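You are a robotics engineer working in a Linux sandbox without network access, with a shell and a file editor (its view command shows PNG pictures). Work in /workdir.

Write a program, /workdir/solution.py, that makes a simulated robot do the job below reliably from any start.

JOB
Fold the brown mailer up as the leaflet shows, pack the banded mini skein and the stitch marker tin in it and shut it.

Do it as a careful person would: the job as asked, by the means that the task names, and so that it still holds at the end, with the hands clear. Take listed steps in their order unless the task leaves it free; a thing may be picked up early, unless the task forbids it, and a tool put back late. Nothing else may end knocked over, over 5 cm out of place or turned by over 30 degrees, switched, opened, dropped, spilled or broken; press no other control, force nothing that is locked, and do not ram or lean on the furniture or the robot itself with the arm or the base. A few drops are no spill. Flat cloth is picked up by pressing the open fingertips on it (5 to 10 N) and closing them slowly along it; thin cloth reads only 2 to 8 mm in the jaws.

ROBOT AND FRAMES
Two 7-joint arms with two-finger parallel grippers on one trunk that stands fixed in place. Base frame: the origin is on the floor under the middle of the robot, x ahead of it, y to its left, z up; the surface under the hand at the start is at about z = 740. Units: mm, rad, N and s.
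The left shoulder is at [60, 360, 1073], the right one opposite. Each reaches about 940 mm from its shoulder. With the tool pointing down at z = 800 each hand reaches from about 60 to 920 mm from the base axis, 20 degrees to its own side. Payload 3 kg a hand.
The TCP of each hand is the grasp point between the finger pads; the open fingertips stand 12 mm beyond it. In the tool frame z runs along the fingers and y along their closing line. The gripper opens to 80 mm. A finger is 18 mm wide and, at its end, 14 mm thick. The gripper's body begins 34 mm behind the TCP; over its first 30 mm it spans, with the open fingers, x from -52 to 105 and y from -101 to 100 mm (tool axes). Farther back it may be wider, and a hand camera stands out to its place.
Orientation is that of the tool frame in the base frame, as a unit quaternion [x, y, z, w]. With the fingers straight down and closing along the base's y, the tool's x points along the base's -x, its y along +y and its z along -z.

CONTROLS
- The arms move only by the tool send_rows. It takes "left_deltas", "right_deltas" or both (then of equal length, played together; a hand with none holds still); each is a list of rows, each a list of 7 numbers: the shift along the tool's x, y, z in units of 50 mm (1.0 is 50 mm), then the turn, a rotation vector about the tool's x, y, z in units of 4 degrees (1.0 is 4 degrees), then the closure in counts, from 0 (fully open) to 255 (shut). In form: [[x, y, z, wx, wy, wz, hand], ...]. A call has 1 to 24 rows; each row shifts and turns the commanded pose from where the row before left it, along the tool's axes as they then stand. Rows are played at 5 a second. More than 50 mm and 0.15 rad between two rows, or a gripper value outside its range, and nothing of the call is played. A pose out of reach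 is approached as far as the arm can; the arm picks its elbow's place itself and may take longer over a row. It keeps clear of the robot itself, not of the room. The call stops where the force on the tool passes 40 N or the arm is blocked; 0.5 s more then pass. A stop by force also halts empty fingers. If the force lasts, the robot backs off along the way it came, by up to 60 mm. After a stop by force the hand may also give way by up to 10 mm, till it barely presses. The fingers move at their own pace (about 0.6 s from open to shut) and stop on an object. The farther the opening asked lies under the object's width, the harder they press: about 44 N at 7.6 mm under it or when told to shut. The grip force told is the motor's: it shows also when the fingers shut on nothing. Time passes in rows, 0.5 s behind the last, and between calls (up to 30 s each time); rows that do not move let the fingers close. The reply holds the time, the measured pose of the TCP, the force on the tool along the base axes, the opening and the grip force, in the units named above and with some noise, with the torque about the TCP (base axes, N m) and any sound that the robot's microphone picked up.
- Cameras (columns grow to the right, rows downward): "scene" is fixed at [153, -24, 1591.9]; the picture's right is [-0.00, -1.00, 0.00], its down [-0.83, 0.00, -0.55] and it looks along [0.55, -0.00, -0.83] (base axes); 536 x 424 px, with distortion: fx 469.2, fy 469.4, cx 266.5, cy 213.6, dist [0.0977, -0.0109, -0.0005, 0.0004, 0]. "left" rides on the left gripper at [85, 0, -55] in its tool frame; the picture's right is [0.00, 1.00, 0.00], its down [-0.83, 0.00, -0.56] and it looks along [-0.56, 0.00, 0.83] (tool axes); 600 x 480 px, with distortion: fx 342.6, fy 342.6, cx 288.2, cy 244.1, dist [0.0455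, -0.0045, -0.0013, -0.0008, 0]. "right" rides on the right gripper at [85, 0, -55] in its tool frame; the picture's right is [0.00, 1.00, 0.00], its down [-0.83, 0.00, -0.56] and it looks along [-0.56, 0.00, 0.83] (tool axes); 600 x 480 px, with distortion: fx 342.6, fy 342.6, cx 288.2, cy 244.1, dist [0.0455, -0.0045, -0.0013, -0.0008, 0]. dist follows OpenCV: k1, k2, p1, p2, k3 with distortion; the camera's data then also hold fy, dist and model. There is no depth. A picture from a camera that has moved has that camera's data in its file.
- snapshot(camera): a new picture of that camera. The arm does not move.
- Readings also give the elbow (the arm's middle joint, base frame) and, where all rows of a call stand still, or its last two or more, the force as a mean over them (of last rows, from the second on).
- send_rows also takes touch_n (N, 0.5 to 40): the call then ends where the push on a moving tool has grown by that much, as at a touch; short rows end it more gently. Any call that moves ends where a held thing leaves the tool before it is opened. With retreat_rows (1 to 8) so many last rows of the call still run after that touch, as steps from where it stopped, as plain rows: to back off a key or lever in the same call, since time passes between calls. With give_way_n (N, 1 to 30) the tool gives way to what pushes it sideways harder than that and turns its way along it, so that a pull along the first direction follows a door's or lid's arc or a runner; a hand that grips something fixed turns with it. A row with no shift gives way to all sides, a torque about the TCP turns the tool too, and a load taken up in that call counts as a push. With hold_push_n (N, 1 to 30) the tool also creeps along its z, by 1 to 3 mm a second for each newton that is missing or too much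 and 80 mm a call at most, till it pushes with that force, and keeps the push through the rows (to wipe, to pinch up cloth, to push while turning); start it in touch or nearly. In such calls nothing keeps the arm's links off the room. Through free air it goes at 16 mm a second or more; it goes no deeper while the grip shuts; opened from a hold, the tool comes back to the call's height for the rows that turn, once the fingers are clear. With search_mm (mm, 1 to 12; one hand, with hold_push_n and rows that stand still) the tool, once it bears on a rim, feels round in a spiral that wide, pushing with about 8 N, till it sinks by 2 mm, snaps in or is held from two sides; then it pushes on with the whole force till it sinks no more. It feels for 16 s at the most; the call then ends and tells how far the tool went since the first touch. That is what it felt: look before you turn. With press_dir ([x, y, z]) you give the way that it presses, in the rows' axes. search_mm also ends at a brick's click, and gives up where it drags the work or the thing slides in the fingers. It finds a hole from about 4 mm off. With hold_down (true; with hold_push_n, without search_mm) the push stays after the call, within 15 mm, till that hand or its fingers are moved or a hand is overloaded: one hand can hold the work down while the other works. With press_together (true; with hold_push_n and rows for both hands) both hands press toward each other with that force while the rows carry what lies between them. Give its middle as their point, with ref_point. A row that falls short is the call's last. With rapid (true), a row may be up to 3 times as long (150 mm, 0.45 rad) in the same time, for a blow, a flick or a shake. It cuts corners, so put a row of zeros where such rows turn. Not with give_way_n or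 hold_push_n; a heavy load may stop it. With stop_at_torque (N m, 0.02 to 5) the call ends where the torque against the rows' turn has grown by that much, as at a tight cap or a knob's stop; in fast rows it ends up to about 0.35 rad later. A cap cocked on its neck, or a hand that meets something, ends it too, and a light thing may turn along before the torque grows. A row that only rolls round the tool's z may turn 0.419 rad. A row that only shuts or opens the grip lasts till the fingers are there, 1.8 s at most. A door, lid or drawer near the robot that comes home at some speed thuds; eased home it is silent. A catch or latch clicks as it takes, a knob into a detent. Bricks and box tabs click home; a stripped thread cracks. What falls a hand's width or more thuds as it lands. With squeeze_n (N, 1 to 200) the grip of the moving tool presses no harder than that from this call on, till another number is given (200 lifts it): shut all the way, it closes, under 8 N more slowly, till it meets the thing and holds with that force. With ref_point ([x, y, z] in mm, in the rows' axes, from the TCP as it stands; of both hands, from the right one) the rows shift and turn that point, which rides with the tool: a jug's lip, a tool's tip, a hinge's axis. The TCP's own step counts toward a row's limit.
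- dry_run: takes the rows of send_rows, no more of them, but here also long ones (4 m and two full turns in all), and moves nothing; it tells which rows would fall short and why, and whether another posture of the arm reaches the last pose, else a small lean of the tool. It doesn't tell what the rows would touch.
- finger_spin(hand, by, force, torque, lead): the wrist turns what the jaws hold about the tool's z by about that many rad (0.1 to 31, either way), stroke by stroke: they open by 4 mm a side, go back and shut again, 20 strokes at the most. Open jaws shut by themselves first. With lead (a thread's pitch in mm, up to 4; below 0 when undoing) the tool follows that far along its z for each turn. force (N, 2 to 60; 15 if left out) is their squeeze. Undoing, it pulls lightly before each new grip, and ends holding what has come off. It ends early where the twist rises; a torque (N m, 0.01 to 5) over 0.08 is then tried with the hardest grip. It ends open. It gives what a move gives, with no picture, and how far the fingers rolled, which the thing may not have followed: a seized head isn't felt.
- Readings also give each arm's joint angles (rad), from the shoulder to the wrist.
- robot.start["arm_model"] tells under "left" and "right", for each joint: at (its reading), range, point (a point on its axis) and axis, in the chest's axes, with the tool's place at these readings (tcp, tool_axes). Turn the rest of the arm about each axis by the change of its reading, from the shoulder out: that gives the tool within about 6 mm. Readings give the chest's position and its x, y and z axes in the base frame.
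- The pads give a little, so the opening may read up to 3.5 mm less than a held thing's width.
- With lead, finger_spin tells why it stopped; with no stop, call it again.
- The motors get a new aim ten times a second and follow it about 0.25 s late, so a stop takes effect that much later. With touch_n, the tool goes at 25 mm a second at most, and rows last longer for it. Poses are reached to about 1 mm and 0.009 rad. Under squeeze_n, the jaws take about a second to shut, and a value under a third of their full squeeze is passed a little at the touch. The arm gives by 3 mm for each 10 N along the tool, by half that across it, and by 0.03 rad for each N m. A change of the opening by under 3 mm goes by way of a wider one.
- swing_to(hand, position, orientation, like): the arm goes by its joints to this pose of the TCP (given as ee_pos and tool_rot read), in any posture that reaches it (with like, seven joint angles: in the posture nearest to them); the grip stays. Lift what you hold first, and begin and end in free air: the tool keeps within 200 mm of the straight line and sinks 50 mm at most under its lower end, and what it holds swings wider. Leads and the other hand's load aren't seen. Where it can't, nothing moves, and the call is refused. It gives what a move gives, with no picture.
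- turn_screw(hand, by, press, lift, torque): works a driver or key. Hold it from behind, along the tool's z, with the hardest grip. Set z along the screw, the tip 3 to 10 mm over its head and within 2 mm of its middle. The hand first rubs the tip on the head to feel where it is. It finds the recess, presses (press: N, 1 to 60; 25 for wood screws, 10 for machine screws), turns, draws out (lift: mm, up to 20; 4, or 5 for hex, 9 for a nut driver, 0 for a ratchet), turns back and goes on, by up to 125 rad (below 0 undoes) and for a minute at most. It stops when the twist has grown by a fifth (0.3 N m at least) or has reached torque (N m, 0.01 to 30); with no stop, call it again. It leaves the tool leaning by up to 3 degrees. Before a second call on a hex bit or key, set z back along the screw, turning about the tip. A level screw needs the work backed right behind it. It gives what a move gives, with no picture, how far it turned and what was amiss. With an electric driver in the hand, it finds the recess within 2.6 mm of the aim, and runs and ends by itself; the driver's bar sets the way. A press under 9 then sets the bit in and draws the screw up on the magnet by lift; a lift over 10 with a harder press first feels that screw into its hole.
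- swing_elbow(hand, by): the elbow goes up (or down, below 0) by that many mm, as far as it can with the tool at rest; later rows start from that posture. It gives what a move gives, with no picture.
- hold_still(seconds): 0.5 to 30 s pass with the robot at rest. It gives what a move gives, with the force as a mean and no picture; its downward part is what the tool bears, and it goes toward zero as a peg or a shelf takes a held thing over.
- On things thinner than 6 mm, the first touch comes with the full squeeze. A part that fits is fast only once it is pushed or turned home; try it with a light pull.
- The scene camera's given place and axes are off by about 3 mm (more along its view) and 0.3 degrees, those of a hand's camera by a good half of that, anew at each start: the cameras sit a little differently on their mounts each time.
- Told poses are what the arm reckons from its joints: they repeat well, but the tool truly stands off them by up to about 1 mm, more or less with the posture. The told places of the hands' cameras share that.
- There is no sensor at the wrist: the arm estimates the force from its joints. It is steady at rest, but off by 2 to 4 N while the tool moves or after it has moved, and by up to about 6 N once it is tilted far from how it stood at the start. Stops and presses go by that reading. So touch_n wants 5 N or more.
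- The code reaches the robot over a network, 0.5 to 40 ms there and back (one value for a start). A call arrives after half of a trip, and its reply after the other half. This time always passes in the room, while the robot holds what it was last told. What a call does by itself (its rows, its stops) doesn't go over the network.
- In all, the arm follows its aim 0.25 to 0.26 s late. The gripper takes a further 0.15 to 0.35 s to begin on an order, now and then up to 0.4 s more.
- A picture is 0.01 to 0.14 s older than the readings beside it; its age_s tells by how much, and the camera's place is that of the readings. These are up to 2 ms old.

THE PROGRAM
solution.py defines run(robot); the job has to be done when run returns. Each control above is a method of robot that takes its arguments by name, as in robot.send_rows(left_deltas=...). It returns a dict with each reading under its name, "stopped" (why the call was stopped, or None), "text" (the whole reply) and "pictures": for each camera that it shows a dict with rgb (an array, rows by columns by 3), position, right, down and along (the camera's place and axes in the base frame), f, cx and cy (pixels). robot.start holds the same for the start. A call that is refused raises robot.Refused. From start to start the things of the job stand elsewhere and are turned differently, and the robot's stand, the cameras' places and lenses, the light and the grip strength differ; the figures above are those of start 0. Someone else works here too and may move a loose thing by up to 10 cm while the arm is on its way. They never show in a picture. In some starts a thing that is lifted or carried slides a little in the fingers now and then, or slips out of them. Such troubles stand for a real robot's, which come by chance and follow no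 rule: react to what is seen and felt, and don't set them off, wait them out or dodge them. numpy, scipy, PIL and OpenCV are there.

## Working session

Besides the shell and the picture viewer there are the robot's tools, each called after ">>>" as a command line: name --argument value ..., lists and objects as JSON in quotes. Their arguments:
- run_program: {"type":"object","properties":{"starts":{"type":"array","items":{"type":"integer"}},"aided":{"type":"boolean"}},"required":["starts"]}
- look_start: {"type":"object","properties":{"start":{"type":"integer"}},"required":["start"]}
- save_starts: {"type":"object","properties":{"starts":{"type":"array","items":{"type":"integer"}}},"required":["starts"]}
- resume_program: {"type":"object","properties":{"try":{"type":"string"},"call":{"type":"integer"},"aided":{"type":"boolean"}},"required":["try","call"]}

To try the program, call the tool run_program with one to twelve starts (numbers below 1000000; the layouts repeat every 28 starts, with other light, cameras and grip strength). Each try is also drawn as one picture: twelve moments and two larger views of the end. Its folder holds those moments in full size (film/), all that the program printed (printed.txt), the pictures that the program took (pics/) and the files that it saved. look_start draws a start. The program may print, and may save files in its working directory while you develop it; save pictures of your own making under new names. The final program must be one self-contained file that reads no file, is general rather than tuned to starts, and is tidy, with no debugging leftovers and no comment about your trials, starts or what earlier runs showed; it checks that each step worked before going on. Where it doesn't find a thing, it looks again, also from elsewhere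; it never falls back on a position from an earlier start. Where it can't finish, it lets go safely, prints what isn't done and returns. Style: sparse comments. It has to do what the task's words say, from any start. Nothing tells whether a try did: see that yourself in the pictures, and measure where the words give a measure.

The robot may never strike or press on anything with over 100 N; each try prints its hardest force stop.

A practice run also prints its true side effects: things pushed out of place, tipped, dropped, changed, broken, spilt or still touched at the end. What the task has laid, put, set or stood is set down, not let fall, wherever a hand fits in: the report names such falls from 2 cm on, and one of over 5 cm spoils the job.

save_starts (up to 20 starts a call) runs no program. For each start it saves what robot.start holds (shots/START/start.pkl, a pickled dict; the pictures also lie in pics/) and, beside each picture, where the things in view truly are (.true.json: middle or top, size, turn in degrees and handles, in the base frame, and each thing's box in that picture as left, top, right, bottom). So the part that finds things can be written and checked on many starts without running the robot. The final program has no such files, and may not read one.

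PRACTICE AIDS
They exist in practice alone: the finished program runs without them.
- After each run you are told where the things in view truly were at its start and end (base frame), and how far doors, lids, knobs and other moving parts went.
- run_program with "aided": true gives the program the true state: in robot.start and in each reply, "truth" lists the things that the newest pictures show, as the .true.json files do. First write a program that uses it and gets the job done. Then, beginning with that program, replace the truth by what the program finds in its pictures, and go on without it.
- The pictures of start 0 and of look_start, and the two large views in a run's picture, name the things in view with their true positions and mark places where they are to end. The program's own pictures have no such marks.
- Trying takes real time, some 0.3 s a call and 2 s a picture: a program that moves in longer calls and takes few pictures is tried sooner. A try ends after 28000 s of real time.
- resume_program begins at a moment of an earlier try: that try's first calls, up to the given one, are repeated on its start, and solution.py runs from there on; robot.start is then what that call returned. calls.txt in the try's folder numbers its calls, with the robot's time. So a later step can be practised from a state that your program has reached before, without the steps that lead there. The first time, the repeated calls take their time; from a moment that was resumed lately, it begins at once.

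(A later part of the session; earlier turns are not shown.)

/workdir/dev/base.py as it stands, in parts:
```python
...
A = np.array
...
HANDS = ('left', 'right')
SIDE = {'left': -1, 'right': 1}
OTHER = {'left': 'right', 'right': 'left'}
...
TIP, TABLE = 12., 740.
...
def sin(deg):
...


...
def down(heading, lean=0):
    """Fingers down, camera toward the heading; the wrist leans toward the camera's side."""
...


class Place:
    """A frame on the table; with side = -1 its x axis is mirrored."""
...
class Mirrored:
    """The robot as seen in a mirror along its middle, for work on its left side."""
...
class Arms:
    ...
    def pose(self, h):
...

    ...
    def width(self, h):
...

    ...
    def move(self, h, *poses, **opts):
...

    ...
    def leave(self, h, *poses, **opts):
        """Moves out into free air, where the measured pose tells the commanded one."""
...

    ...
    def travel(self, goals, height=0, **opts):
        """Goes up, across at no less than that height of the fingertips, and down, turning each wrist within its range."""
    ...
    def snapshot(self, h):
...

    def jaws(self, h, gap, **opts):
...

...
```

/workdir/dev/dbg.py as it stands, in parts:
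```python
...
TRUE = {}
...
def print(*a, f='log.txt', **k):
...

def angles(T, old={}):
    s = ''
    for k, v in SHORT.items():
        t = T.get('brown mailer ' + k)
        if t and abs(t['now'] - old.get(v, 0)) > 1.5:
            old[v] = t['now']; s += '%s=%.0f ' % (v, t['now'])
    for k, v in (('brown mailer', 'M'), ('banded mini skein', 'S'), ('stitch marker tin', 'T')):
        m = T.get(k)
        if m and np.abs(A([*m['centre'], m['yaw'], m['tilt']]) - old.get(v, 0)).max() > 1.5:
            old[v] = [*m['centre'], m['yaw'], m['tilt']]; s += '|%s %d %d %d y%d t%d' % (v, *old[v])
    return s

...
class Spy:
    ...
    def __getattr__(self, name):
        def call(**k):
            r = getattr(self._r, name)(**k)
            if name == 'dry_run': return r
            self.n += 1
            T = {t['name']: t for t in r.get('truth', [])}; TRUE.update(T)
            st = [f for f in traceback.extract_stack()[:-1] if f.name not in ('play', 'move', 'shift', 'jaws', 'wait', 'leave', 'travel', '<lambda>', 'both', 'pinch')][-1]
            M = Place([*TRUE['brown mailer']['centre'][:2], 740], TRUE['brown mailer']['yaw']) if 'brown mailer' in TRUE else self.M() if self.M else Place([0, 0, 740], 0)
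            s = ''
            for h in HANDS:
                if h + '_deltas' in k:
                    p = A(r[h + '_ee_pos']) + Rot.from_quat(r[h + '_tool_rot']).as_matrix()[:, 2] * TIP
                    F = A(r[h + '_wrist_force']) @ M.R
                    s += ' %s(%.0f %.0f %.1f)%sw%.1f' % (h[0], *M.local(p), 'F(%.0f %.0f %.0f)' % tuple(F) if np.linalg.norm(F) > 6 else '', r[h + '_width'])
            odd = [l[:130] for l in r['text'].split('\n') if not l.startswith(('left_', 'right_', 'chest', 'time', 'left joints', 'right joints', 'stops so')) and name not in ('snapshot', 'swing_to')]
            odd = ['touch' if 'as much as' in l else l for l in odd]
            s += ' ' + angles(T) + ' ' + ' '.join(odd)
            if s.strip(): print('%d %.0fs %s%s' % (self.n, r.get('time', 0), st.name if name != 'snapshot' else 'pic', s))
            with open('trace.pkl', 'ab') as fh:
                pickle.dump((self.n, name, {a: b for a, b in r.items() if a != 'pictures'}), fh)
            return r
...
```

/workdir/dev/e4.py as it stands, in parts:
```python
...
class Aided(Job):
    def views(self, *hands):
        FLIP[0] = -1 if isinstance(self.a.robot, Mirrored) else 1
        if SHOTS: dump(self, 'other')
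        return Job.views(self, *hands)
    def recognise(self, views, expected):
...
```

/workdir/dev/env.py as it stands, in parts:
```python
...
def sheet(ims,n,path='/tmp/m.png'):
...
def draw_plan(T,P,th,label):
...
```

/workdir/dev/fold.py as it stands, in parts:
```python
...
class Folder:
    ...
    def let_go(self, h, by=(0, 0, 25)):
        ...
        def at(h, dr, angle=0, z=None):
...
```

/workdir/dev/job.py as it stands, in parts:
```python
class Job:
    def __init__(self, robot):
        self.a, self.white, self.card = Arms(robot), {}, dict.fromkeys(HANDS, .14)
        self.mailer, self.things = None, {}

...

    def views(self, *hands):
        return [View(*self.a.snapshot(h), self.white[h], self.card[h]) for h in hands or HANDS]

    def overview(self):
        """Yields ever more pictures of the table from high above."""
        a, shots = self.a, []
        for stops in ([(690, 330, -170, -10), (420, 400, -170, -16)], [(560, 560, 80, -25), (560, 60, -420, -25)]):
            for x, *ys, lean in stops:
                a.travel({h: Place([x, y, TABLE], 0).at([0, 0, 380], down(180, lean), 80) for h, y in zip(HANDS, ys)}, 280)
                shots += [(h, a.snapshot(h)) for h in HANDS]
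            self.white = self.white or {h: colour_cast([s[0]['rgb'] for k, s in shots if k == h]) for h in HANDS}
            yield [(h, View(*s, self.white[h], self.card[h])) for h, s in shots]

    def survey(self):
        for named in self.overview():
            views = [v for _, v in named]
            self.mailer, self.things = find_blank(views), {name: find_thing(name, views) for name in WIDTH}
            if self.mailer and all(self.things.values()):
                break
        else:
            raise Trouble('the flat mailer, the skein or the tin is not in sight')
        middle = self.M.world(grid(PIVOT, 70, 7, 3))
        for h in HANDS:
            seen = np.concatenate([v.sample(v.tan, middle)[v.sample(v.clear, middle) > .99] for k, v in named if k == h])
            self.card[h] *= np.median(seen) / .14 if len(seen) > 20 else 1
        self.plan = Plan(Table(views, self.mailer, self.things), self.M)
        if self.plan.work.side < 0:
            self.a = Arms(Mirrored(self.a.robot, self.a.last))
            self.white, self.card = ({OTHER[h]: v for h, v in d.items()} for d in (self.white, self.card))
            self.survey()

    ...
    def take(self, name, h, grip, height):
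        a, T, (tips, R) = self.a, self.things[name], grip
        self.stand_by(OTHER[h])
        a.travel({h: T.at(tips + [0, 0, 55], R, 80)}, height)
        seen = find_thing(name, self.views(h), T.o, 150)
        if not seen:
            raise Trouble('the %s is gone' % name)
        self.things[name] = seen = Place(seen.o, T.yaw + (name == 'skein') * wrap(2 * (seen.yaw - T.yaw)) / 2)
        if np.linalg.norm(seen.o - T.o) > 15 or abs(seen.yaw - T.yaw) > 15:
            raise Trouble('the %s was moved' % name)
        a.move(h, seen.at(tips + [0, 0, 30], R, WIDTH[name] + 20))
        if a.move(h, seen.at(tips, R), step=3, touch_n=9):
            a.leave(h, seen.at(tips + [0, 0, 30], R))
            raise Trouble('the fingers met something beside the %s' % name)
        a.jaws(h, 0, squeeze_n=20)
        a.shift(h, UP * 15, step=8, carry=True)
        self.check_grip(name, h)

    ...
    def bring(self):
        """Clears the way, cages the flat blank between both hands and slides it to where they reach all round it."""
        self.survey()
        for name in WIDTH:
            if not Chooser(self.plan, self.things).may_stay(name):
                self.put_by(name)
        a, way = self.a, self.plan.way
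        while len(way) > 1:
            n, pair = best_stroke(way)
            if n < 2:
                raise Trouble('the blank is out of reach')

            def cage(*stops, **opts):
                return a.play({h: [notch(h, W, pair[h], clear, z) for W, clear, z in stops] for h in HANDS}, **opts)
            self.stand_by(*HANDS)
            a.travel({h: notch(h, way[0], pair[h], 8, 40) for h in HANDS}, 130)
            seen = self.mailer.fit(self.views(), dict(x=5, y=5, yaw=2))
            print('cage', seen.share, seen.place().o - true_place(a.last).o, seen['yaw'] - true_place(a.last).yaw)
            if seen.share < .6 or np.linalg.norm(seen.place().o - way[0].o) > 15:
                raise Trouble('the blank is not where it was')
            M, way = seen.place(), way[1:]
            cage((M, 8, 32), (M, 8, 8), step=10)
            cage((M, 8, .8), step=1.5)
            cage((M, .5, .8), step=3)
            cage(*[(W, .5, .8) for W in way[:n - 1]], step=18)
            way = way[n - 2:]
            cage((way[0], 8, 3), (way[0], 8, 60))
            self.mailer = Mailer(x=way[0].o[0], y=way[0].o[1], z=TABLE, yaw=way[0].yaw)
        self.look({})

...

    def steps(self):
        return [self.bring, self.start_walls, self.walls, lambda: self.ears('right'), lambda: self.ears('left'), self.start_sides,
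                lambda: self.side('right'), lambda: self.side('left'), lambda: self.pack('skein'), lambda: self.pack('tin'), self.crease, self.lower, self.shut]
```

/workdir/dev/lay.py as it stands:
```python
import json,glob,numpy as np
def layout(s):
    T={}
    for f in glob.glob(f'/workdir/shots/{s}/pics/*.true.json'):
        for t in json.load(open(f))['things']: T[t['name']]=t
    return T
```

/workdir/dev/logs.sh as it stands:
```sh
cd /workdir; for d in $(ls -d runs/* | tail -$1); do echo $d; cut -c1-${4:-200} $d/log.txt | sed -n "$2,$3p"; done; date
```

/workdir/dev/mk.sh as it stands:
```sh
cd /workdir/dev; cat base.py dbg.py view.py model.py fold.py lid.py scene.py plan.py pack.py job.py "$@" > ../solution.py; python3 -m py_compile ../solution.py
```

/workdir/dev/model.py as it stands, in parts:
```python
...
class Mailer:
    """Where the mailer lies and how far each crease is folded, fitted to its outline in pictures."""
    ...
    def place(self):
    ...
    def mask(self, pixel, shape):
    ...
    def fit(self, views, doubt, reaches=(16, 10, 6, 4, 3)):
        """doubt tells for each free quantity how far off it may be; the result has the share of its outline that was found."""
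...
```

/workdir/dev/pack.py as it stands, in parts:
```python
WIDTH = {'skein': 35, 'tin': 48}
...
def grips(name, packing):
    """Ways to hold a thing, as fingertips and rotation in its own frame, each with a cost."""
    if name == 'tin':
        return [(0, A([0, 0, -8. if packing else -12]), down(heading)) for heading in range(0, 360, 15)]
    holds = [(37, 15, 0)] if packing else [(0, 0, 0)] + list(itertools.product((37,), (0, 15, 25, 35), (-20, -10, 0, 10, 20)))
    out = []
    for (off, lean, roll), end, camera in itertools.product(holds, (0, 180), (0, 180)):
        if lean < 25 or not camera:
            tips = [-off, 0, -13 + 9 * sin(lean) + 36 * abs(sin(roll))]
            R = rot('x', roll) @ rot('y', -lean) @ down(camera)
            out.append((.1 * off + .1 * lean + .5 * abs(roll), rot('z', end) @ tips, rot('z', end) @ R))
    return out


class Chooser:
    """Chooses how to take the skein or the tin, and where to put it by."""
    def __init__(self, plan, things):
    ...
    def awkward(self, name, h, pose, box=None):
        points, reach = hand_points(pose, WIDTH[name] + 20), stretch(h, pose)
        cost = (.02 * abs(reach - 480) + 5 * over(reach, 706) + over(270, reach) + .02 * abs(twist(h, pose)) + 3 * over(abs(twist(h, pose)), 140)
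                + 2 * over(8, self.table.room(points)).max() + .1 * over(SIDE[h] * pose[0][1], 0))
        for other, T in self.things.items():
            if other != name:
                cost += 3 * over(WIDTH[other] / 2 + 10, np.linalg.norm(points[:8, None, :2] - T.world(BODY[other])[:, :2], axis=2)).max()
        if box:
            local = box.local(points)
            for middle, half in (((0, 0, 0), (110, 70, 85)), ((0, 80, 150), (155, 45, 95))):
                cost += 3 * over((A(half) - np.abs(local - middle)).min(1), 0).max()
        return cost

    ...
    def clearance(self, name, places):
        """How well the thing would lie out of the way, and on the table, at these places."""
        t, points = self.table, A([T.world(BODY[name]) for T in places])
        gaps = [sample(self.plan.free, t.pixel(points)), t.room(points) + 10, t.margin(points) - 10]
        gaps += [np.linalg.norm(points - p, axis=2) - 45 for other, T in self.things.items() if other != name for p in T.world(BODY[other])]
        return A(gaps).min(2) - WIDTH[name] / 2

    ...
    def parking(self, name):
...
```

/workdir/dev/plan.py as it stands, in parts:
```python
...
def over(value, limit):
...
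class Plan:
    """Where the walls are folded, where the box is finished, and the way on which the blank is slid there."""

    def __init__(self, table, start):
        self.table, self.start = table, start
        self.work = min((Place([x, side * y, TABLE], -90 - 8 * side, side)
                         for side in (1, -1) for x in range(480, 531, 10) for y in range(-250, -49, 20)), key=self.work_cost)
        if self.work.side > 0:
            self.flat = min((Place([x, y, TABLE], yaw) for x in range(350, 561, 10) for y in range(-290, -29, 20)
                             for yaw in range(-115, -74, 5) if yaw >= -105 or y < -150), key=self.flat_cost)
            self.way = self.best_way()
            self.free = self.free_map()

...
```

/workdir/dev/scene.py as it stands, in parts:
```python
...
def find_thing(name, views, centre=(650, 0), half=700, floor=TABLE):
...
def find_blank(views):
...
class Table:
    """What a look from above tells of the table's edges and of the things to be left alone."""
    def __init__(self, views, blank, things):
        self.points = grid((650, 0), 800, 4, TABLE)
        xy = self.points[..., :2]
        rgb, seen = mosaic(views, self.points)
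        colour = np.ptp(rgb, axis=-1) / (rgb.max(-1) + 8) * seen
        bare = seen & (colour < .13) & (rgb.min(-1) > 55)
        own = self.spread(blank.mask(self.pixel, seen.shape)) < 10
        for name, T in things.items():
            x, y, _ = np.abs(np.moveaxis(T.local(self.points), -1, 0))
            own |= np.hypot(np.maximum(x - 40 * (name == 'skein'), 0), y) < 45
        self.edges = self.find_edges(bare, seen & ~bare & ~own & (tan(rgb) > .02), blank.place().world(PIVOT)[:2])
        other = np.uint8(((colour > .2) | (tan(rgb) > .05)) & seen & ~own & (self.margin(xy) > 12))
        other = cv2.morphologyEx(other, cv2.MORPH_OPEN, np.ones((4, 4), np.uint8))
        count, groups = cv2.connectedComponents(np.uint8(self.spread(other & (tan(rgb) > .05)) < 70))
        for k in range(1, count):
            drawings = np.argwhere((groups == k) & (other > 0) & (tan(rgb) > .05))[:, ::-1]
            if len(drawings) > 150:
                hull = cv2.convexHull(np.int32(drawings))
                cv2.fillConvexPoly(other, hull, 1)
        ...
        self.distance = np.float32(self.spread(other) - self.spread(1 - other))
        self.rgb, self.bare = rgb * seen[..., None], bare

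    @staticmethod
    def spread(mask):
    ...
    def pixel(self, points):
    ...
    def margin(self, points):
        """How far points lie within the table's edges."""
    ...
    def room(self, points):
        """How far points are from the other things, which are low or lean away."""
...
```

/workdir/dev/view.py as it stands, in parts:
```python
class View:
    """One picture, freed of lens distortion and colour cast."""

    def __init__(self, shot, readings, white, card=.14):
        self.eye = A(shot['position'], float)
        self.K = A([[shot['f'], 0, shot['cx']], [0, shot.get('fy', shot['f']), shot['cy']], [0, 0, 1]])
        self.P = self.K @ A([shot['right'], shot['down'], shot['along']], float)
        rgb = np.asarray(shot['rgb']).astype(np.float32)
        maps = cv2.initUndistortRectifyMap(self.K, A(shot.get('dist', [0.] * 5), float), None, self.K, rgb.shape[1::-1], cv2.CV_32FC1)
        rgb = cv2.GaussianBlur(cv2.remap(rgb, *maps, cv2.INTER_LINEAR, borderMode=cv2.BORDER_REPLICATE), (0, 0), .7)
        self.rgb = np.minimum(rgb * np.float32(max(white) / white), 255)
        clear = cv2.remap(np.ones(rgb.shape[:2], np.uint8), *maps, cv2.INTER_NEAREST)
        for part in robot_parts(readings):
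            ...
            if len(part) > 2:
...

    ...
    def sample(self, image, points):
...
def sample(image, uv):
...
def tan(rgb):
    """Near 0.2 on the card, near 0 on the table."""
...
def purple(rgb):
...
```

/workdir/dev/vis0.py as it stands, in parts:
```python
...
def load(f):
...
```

```bash
cd /workdir && sh dev/logs.sh 4 1 60 190
```

```text
runs/056_start0
STEP 0 after call 0
1 2s overview l(-274 -230 379.5)w79.9 r(-10 195 379.9)w79.9 |M 579 -9 741 y-148 t0|S 851 205 752 y93 t0|T 481 -245 749 y-168 t0 
4 5s overview l(-82 -432 379.7)w79.9 r(220 52 379.6)w79.9  
7 10s stand_by r(349 278 289.4)w79.9  
9 15s take l(-360 -66 64.7)w79.9 |S 878 179 752 y93 t0 
10 0s pic |S 884 173 752 y93 t0 
TROUBLE the skein was moved
runs/056_start10
STEP 0 after call 0
1 4s overview l(137 247 379.5)w79.9 r(536 -56 380.0)w79.9 |M 411 291 741 y-53 t0|S 412 589 752 y-20 t0|T 389 12 749 y51 t0 
4 6s overview l(-82 73 379.3)w79.9 r(374 -270 379.3)w79.9  
7 11s overview l(265 151 378.9)w79.9 r(664 -151 381.4)w79.9  
10 13s overview l(103 -66 380.4)w79.9 r(558 -409 381.0)w79.9  
13 17s overview l(387 -103 379.6)w79.9 r(770 -394 380.9)w79.9  
16 22s overview l(-13 197 380.2)w79.9 r(371 -94 381.1)w79.9  
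19 27s stand_by r(588 -420 290.6)w79.9  
21 33s take l(213 -186 60.7)w79.9  
23 34s take l(210 -186 35.4)w67.9  
24 36s take l(211 -187 5.9)w67.9  
25 39s take l(211 -187 5.9)w46.6  
26 40s take l(211 -187 20.4)w46.6 |T 389 12 764 y51 t0 
27 42s put_by l(136 -309 36.2)w46.6 |T 246 -2 780 y51 t0 
28 44s put_by l(136 -309 5.9)w46.6 |T 247 -2 749 y51 t0 
29 46s put_by l(136 -309 6.0)w67.7  
30 47s put_by l(136 -308 65.7)w67.7  
32 52s stand_by l(-100 99 289.8)w67.7 r(587 -418 290.2)w79.9  
35 58s bring l(-99 238 39.6)w0.0 r(163 -80 39.2)w0.0  
cage 0.5528846153846154 [ 0.2 -0.3  0. ] 0.20070672502110654
TROUBLE the blank is not where it was
runs/056_start14
STEP 0 after call 0
1 2s overview l(-289 -193 380.3)w80.0 r(52 173 379.5)w80.0 |M 610 -8 741 y-137 t0|S 751 282 752 y-16 t0|T 561 -301 749 y-149 t0 
4 5s overview l(-139 -428 379.9)w80.0 r(250 -11 380.2)w80.0  
7 9s stand_by l(-167 -443 290.7)w80.0  
9 14s take r(233 179 60.2)w80.0  
11 15s take r(236 179 34.9)w68.0  
12 17s take r(236 179 5.0)w68.0  
13 20s take r(237 179 4.6)w46.4 |T 559 -300 749 y-148 t0 
14 21s take r(237 179 19.7)w46.4 |T 559 -300 764 y-148 t0 
15 26s put_by r(-54 -236 41.8)w46.4 |T 489 202 786 y-148 t0 
16 27s put_by r(-67 -255 34.7)w46.4 |T 485 225 779 y-148 t0 
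17 29s put_by r(-68 -255 4.8)w46.4 |T 486 225 749 y-148 t0 
18 31s put_by r(-68 -255 4.8)w68.4  
19 32s put_by r(-68 -254 64.5)w68.4  
21 38s stand_by l(-167 -443 290.0)w80.0 r(421 186 290.6)w68.4  
22 39s stand_by l(-167 -443 290.0)w80.0 r(420 185 290.9)w68.4  
25 45s bring l(-164 -82 40.5)w0.0 r(163 77 39.9)w0.0  
cage 0.4703196347031963 [-1.6  1.1  0. ] 0.45560014403579885
TROUBLE the blank is not where it was
runs/056_start7
STEP 0 after call 0
1 3s overview l(385 -277 379.7)w80.0 r(-39 -13 380.1)w80.0 |M 659 -144 741 y122 t0|S 882 65 752 y-137 t0|T 368 -337 749 y52 t0 
4 6s overview l(588 -86 379.8)w80.0 r(104 217 380.1)w80.0  
7 10s stand_by r(-122 346 289.8)w80.0  
9 16s take l(52 -264 74.5)w80.0  
11 18s take l(52 -266 49.0)w55.0  
12 20s take l(52 -266 19.3)w55.0  
Traceback (most recent call last):
  File "solution.py", line 1262, in run
    step()
    ~~~~^^
  File "solution.py", line 1135, in bring
    self.put_by(name)
    ~~~~~~~~~~~^^^^^^
  File "solution.py", line 1122, in put_by
    self.take(name, h, (tips, R), 130)
    ~~~~~~~~~^^^^^^^^^^^^^^^^^^^^^^^^^
  File "solution.py", line 1112, in take
    a.jaws(h, 0, squeeze_n=20)
    ~~~~~~^^^^^^^^^^^^^^^^^^^^
  File "solution.py", line 179, in jaws
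    self.move(h, *[(*self.aim[h], gap)] * 2, **opts)
    ~~~~~~~~~^^^^^^^^^^^^^^^^^^^^^^^^^^^^^^^^^^^^^^^
  File "solution.py", line 141, in move
    return self.play({h: poses}, **opts)
           ~~~~~~~~~^^^^^^^^^^^^^^^^^^^^
  File "solution.py", line 188, in play
    self.note(self.robot.send_rows(**deltas, **opts))
              ~~~~~~~~~~~~~~~~~~~~^^^^^^^^^^^^^^^^^^
  File "solution.py", line 290, in call
    s += ' ' + angles(T) + ' ' + ' '.join(odd)
               ~~~~~~^^^
  File "solution.py", line 252, in angles
    if m and np.abs(A([*m['centre'], m['yaw'], m['tilt']]) - old.get(v, 0)).max() > 1.5:
                                     ~^^^^^^^
KeyError: 'yaw'

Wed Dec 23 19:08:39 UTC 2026
```

```bash
cd /workdir && cat >> dev/env.py <<'EOF'
def looks(d):
    f=open(glob.glob('/workdir/runs/%s'%d)[0]+'/looks.pkl','rb'); o=[]
    while True:
        try: L=pickle.load(f)
        except EOFError: return o
        L['views']=[View(*s,L['white'][h],L['card'][h]) for h,s in L['shots']]; o.append(L)
def overlay(v,m,c=(0,255,0),im=None):
    im=v.rgb.copy() if im is None else im
    cv2.drawContours(im,cv2.findContours(m.mask(v.pixel,im.shape),cv2.RETR_LIST,1)[0],-1,c,1); return im
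EOF
cat > /tmp/a.py <<'EOF'
exec(open('/workdir/dev/env.py').read())
ims=[]
for d in ('056_start10','056_start14'):
    L=looks(d); print([(l['kind'],len(l['shots'])) for l in L],L[-1]['card'],L[-1]['white'])
    ims+=[overlay(v,Mailer(**L[-1]['true'])) for v in L[-1]['views']]
    ims+=[L[-2]['views'][0].rgb]
L=looks('056_start10')[0]
V=[View(*s,L['white'][OTHER[h]]) for h,s in L['shots'][:4]]
print(find_blank(V),[find_thing(n,V) for n in WIDTH])
V=L['views'][-4:]; B=find_blank(V); T=Table(V,B,{n:find_thing(n,V) for n in WIDTH}); print(T.edges,B.share)
ims+=[looks('056_start7')[-1]['views'][0].rgb,looks('056_start0')[-1]['views'][0].rgb,cv2.resize(T.rgb[::-1,::-1],(600,480))]
sheet([cv2.resize(i,None,fx=.75,fy=.75) for i in ims],3)
EOF
python3 /tmp/a.py; ls runs/056_start7/film
```

```text
[('other', 12), ('other', 1), ('other', 2)] {'right': np.float32(0.12718216), 'left': np.float32(0.11990351)} {'right': array([1. , 1. , 0.9], dtype=float32), 'left': array([1.1, 1. , 0.9], dtype=float32)}
[('other', 4), ('other', 1), ('other', 2)] {'left': np.float32(0.13073091), 'right': np.float32(0.12491121)} {'left': array([1. , 1. , 0.9], dtype=float32), 'right': array([1. , 1. , 0.9], dtype=float32)}
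<__main__.Mailer object at 0x7f0cee072510> [<__main__.Place object at 0x7f0cee303e70>, <__main__.Place object at 0x7f0cee303e00>]
[(array([0., 1.]), np.float64(71.51077084462412))] 0.9694041867954911
00_0s.png
01_0s.png
02_6s.png
03_6s.png
04_11s.png
05_11s.png
06_18s.png
07_18s.png
08_23s.png
09_23s.png
10_23s.png
11_23s.png
```

View /tmp/m.png

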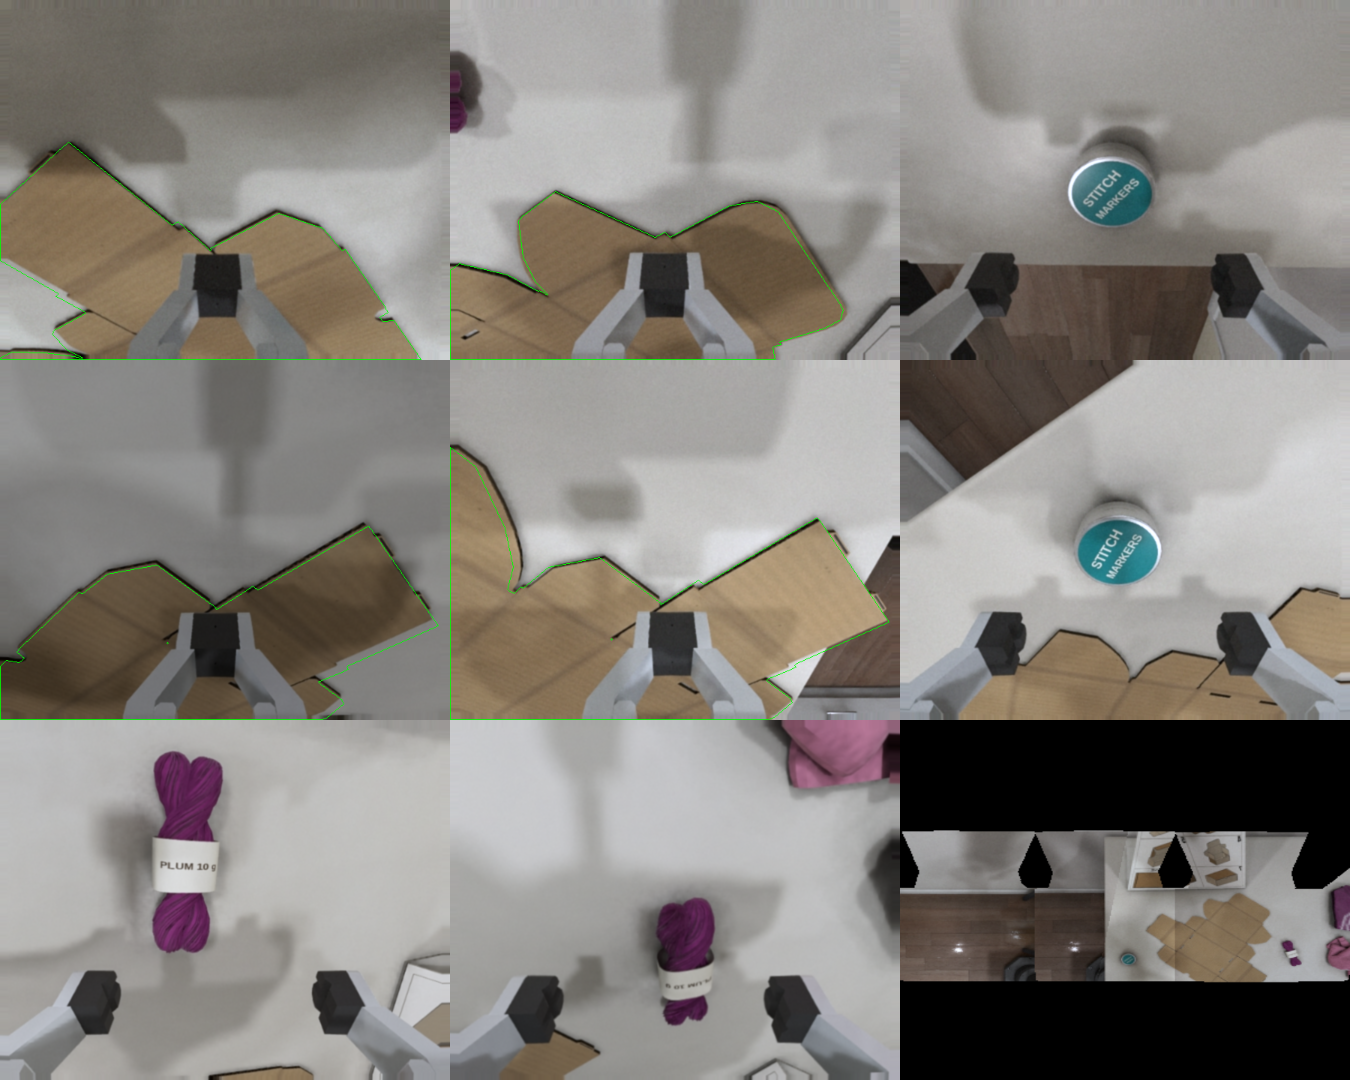

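```bash
cd /workdir && cat > /tmp/a.py <<'EOF'
exec(open('/workdir/dev/env.py').read())
L=looks('056_start10')[0]
V=L['views'][-8:]; B=find_blank(V); th={n:find_thing(n,V) for n in WIDTH}; T=Table(V,B,th); print(T.edges,B.share)
P=Plan(T,B.place()); C=Chooser(P,th); th['tin']=C.parking('tin')[2]; print(th['tin'].o,C.cost,C.clearance('tin',[th['tin']]).T)
ims=[cv2.resize(draw_plan(T,P,th,''),(600,480))]
for f in ('06_18s','11_23s'): ims.append(cv2.resize(cv2.imread('runs/056_start7/film/%s.png'%f)[...,::-1],(600,480)))
sheet(ims,3)
EOF
python3 /tmp/a.py
```

```text
[(array([-0.,  1.]), np.float64(57.4631550363394))] 0.97538742023701
[246.   2. 757.] 16.574463808073553 [[ 42.8 430.3  27.9 547.6 544.9 544.5]]
```

View /tmp/m.png

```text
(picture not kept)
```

```bash
cd /workdir && cat > dev/ed.py <<'EOF'
def ed(f,*pairs):
    f='/workdir/dev/'+f; s=open(f).read()
    for a,b in zip(pairs[::2],pairs[1::2]):
        if s.count(a)!=1: print('!! %d matches in %s: %s'%(s.count(a),f,a[:70]))
        s=s.replace(a,b)
    open(f,'w').write(s)
EOF
cd dev && python3 - <<'EOF'
from ed import ed
ed('view.py',"white, card=.14):","white, card=.14, zoom=1):",
"""        self.K = A([[shot['f'], 0, shot['cx']], [0, shot.get('fy', shot['f']), shot['cy']], [0, 0, 1]])
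        self.P = self.K @ A([shot['right'], shot['down'], shot['along']], float)
        rgb = np.asarray(shot['rgb']).astype(np.float32)
        maps = cv2.initUndistortRectifyMap(self.K, A(shot.get('dist', [0.] * 5), float), None, self.K, rgb.shape[1::-1], cv2.CV_32FC1)
        rgb = cv2.GaussianBlur(cv2.remap(rgb, *maps, cv2.INTER_LINEAR, borderMode=cv2.BORDER_REPLICATE), (0, 0), .7)
""","""        lens = A([[shot['f'], 0, shot['cx']], [0, shot.get('fy', shot['f']), shot['cy']], [0, 0, 1]])
        K, raw = np.diag([zoom, zoom, 1.]) @ lens, cv2.GaussianBlur(np.float32(shot['rgb']), (0, 0), .6 / zoom)
        self.P = K @ A([shot['right'], shot['down'], shot['along']], float)
        maps = cv2.initUndistortRectifyMap(lens, A(shot.get('dist', [0] * 5), float), None, K, [int(n * zoom) for n in raw.shape[1::-1]], cv2.CV_32FC1)
        rgb = cv2.remap(raw, *maps, cv2.INTER_LINEAR, borderMode=cv2.BORDER_REPLICATE)
""","np.ones(rgb.shape[:2], np.uint8), *maps","np.ones(raw.shape[:2], np.uint8), *maps")
ed('scene.py',"seen & ~bare & ~own & (tan(rgb) > .02)","seen & ~bare & ~own & (purple(rgb) < .02)",
"        self.rgb, self.bare = rgb * seen[..., None], bare\n","        self.bare = np.float32(self.spread(cv2.medianBlur(np.uint8(~bare & ~own), 5)))\n        self.rgb = rgb * seen[..., None]\n")
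ed('pack.py',"itertools.product((37,), (0, 15, 25, 35), (-20, -10, 0, 10, 20))","itertools.product((40,), (0, 15, 25, 35), range(-20, 21, 5))",
"-13 + 9 * sin(lean) + 36 * abs(sin(roll))","-14 + 9 * sin(lean) + 33 * abs(sin(roll))",".5 * abs(roll)","abs(roll)",
"5 * over(reach, 706)",".3 * over(reach, 690) + 10 * over(reach, 712)",
"t.room(points) + 10, t.margin(points) - 10]","t.room(points) + 10, t.margin(points) - 10, sample(t.bare, t.pixel(points)) + 10]")
ed('dbg.py',"[*m['centre'], m['yaw'], m['tilt']]) -","[*m['centre'], m.get('yaw', 999), m.get('tilt', 99)]) -","old[v] = [*m['centre'], m['yaw'], m['tilt']]","old[v] = [*m['centre'], m.get('yaw', 999), m.get('tilt', 99)]",
"T = {t['name']: t for t in r.get('truth', [])}; TRUE.update(T)","T = {t['name']: t for t in r.get('truth', [])}; TRUE.update({k: {**TRUE.get(k, {}), **t} for k, t in T.items()})")
ed('job.py',"""    def views(self, *hands):
        return [View(*self.a.snapshot(h), self.white[h], self.card[h]) for h in hands or HANDS]
""","""    def views(self, *hands, zoom=1):
        return [View(*self.a.snapshot(h), self.white[h], self.card[h], zoom) for h in hands or HANDS]
""",
"""        for stops in ([(690, 330, -170, -10), (420, 400, -170, -16)], [(560, 560, 80, -25), (560, 60, -420, -25)]):
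            for x, *ys, lean in stops:
                a.travel({h: Place([x, y, TABLE], 0).at([0, 0, 380], down(180, lean), 80) for h, y in zip(HANDS, ys)}, 280)
""","""        for stops in ([(690, 80, 250), (410, 115, 285)], [(560, 320, 240), (560, -180, 240)]):
            for x, y, apart in stops:
                a.travel({h: Place([x, self.mirror * y, TABLE], 0).at([0, -SIDE[h] * apart, 380], down(180, -11), 80) for h in HANDS}, 280)
""","self.mailer, self.things = None, {}","self.mailer, self.things, self.mirror = None, {}, 1",
"            self.a = Arms(Mirrored(self.a.robot, self.a.last))\n","            self.a, self.mirror = Arms(Mirrored(self.a.robot, self.a.last)), -1\n",
"Plan(Table(views, self.mailer, self.things), self.M)","Plan(Table(views, self.mailer, self.things), self.M, (1, -1) if self.mirror > 0 else (1,))",
"self.mailer.fit(self.views(), dict(x=5","self.mailer.fit(self.views(zoom=.4), dict(x=5",
"seen.at(tips + [0, 0, 30], R, WIDTH[name] + 20)","seen.at(tips + [0, 0, 30], R, WIDTH[name] + 14)",
"        a.jaws(h, 0, squeeze_n=20)\n","        a.move(h, *[seen.at(tips - [0, 0, 10 * abs(R[2, 1])], R, 0)] * 5, squeeze_n=20)\n        a.jaws(h, 0)\n",
"    def steps(self):","""    def let_go(self):
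        a = self.a
        for h in HANDS:
            a.aim[h] = a.pose(h)
            a.jaws(h, min(a.width(h) + 24, 80), squeeze_n=200)
        for h in HANDS:
            p, R = a.aim[h]
            if p[2] < TABLE + 270:
                p = p - 70 * R[:, 2]
                a.leave(h, (p, R, None), (A([*p[:2], TABLE + 290]), R, None), step=15)

    def steps(self):""")
ed('plan.py',"def __init__(self, table, start):","def __init__(self, table, start, sides=(1, -1)):","for side in (1, -1) for x in range(480","for side in sides for x in range(480")
ed('e4.py',"def views(self, *hands):","def views(self, *hands, **k):","Job.views(self, *hands)","Job.views(self, *hands, **k)",
"            step()\n","""            for attempt in range(4):
                try:
                    step(); break
                except Trouble as e:
                    print('TROUBLE', e)
                    if i not in (0, 8, 9): raise
                    job.let_go()
            else: break
""")
EOF
sh mk.sh e4.py
```

```text
(no output)
```

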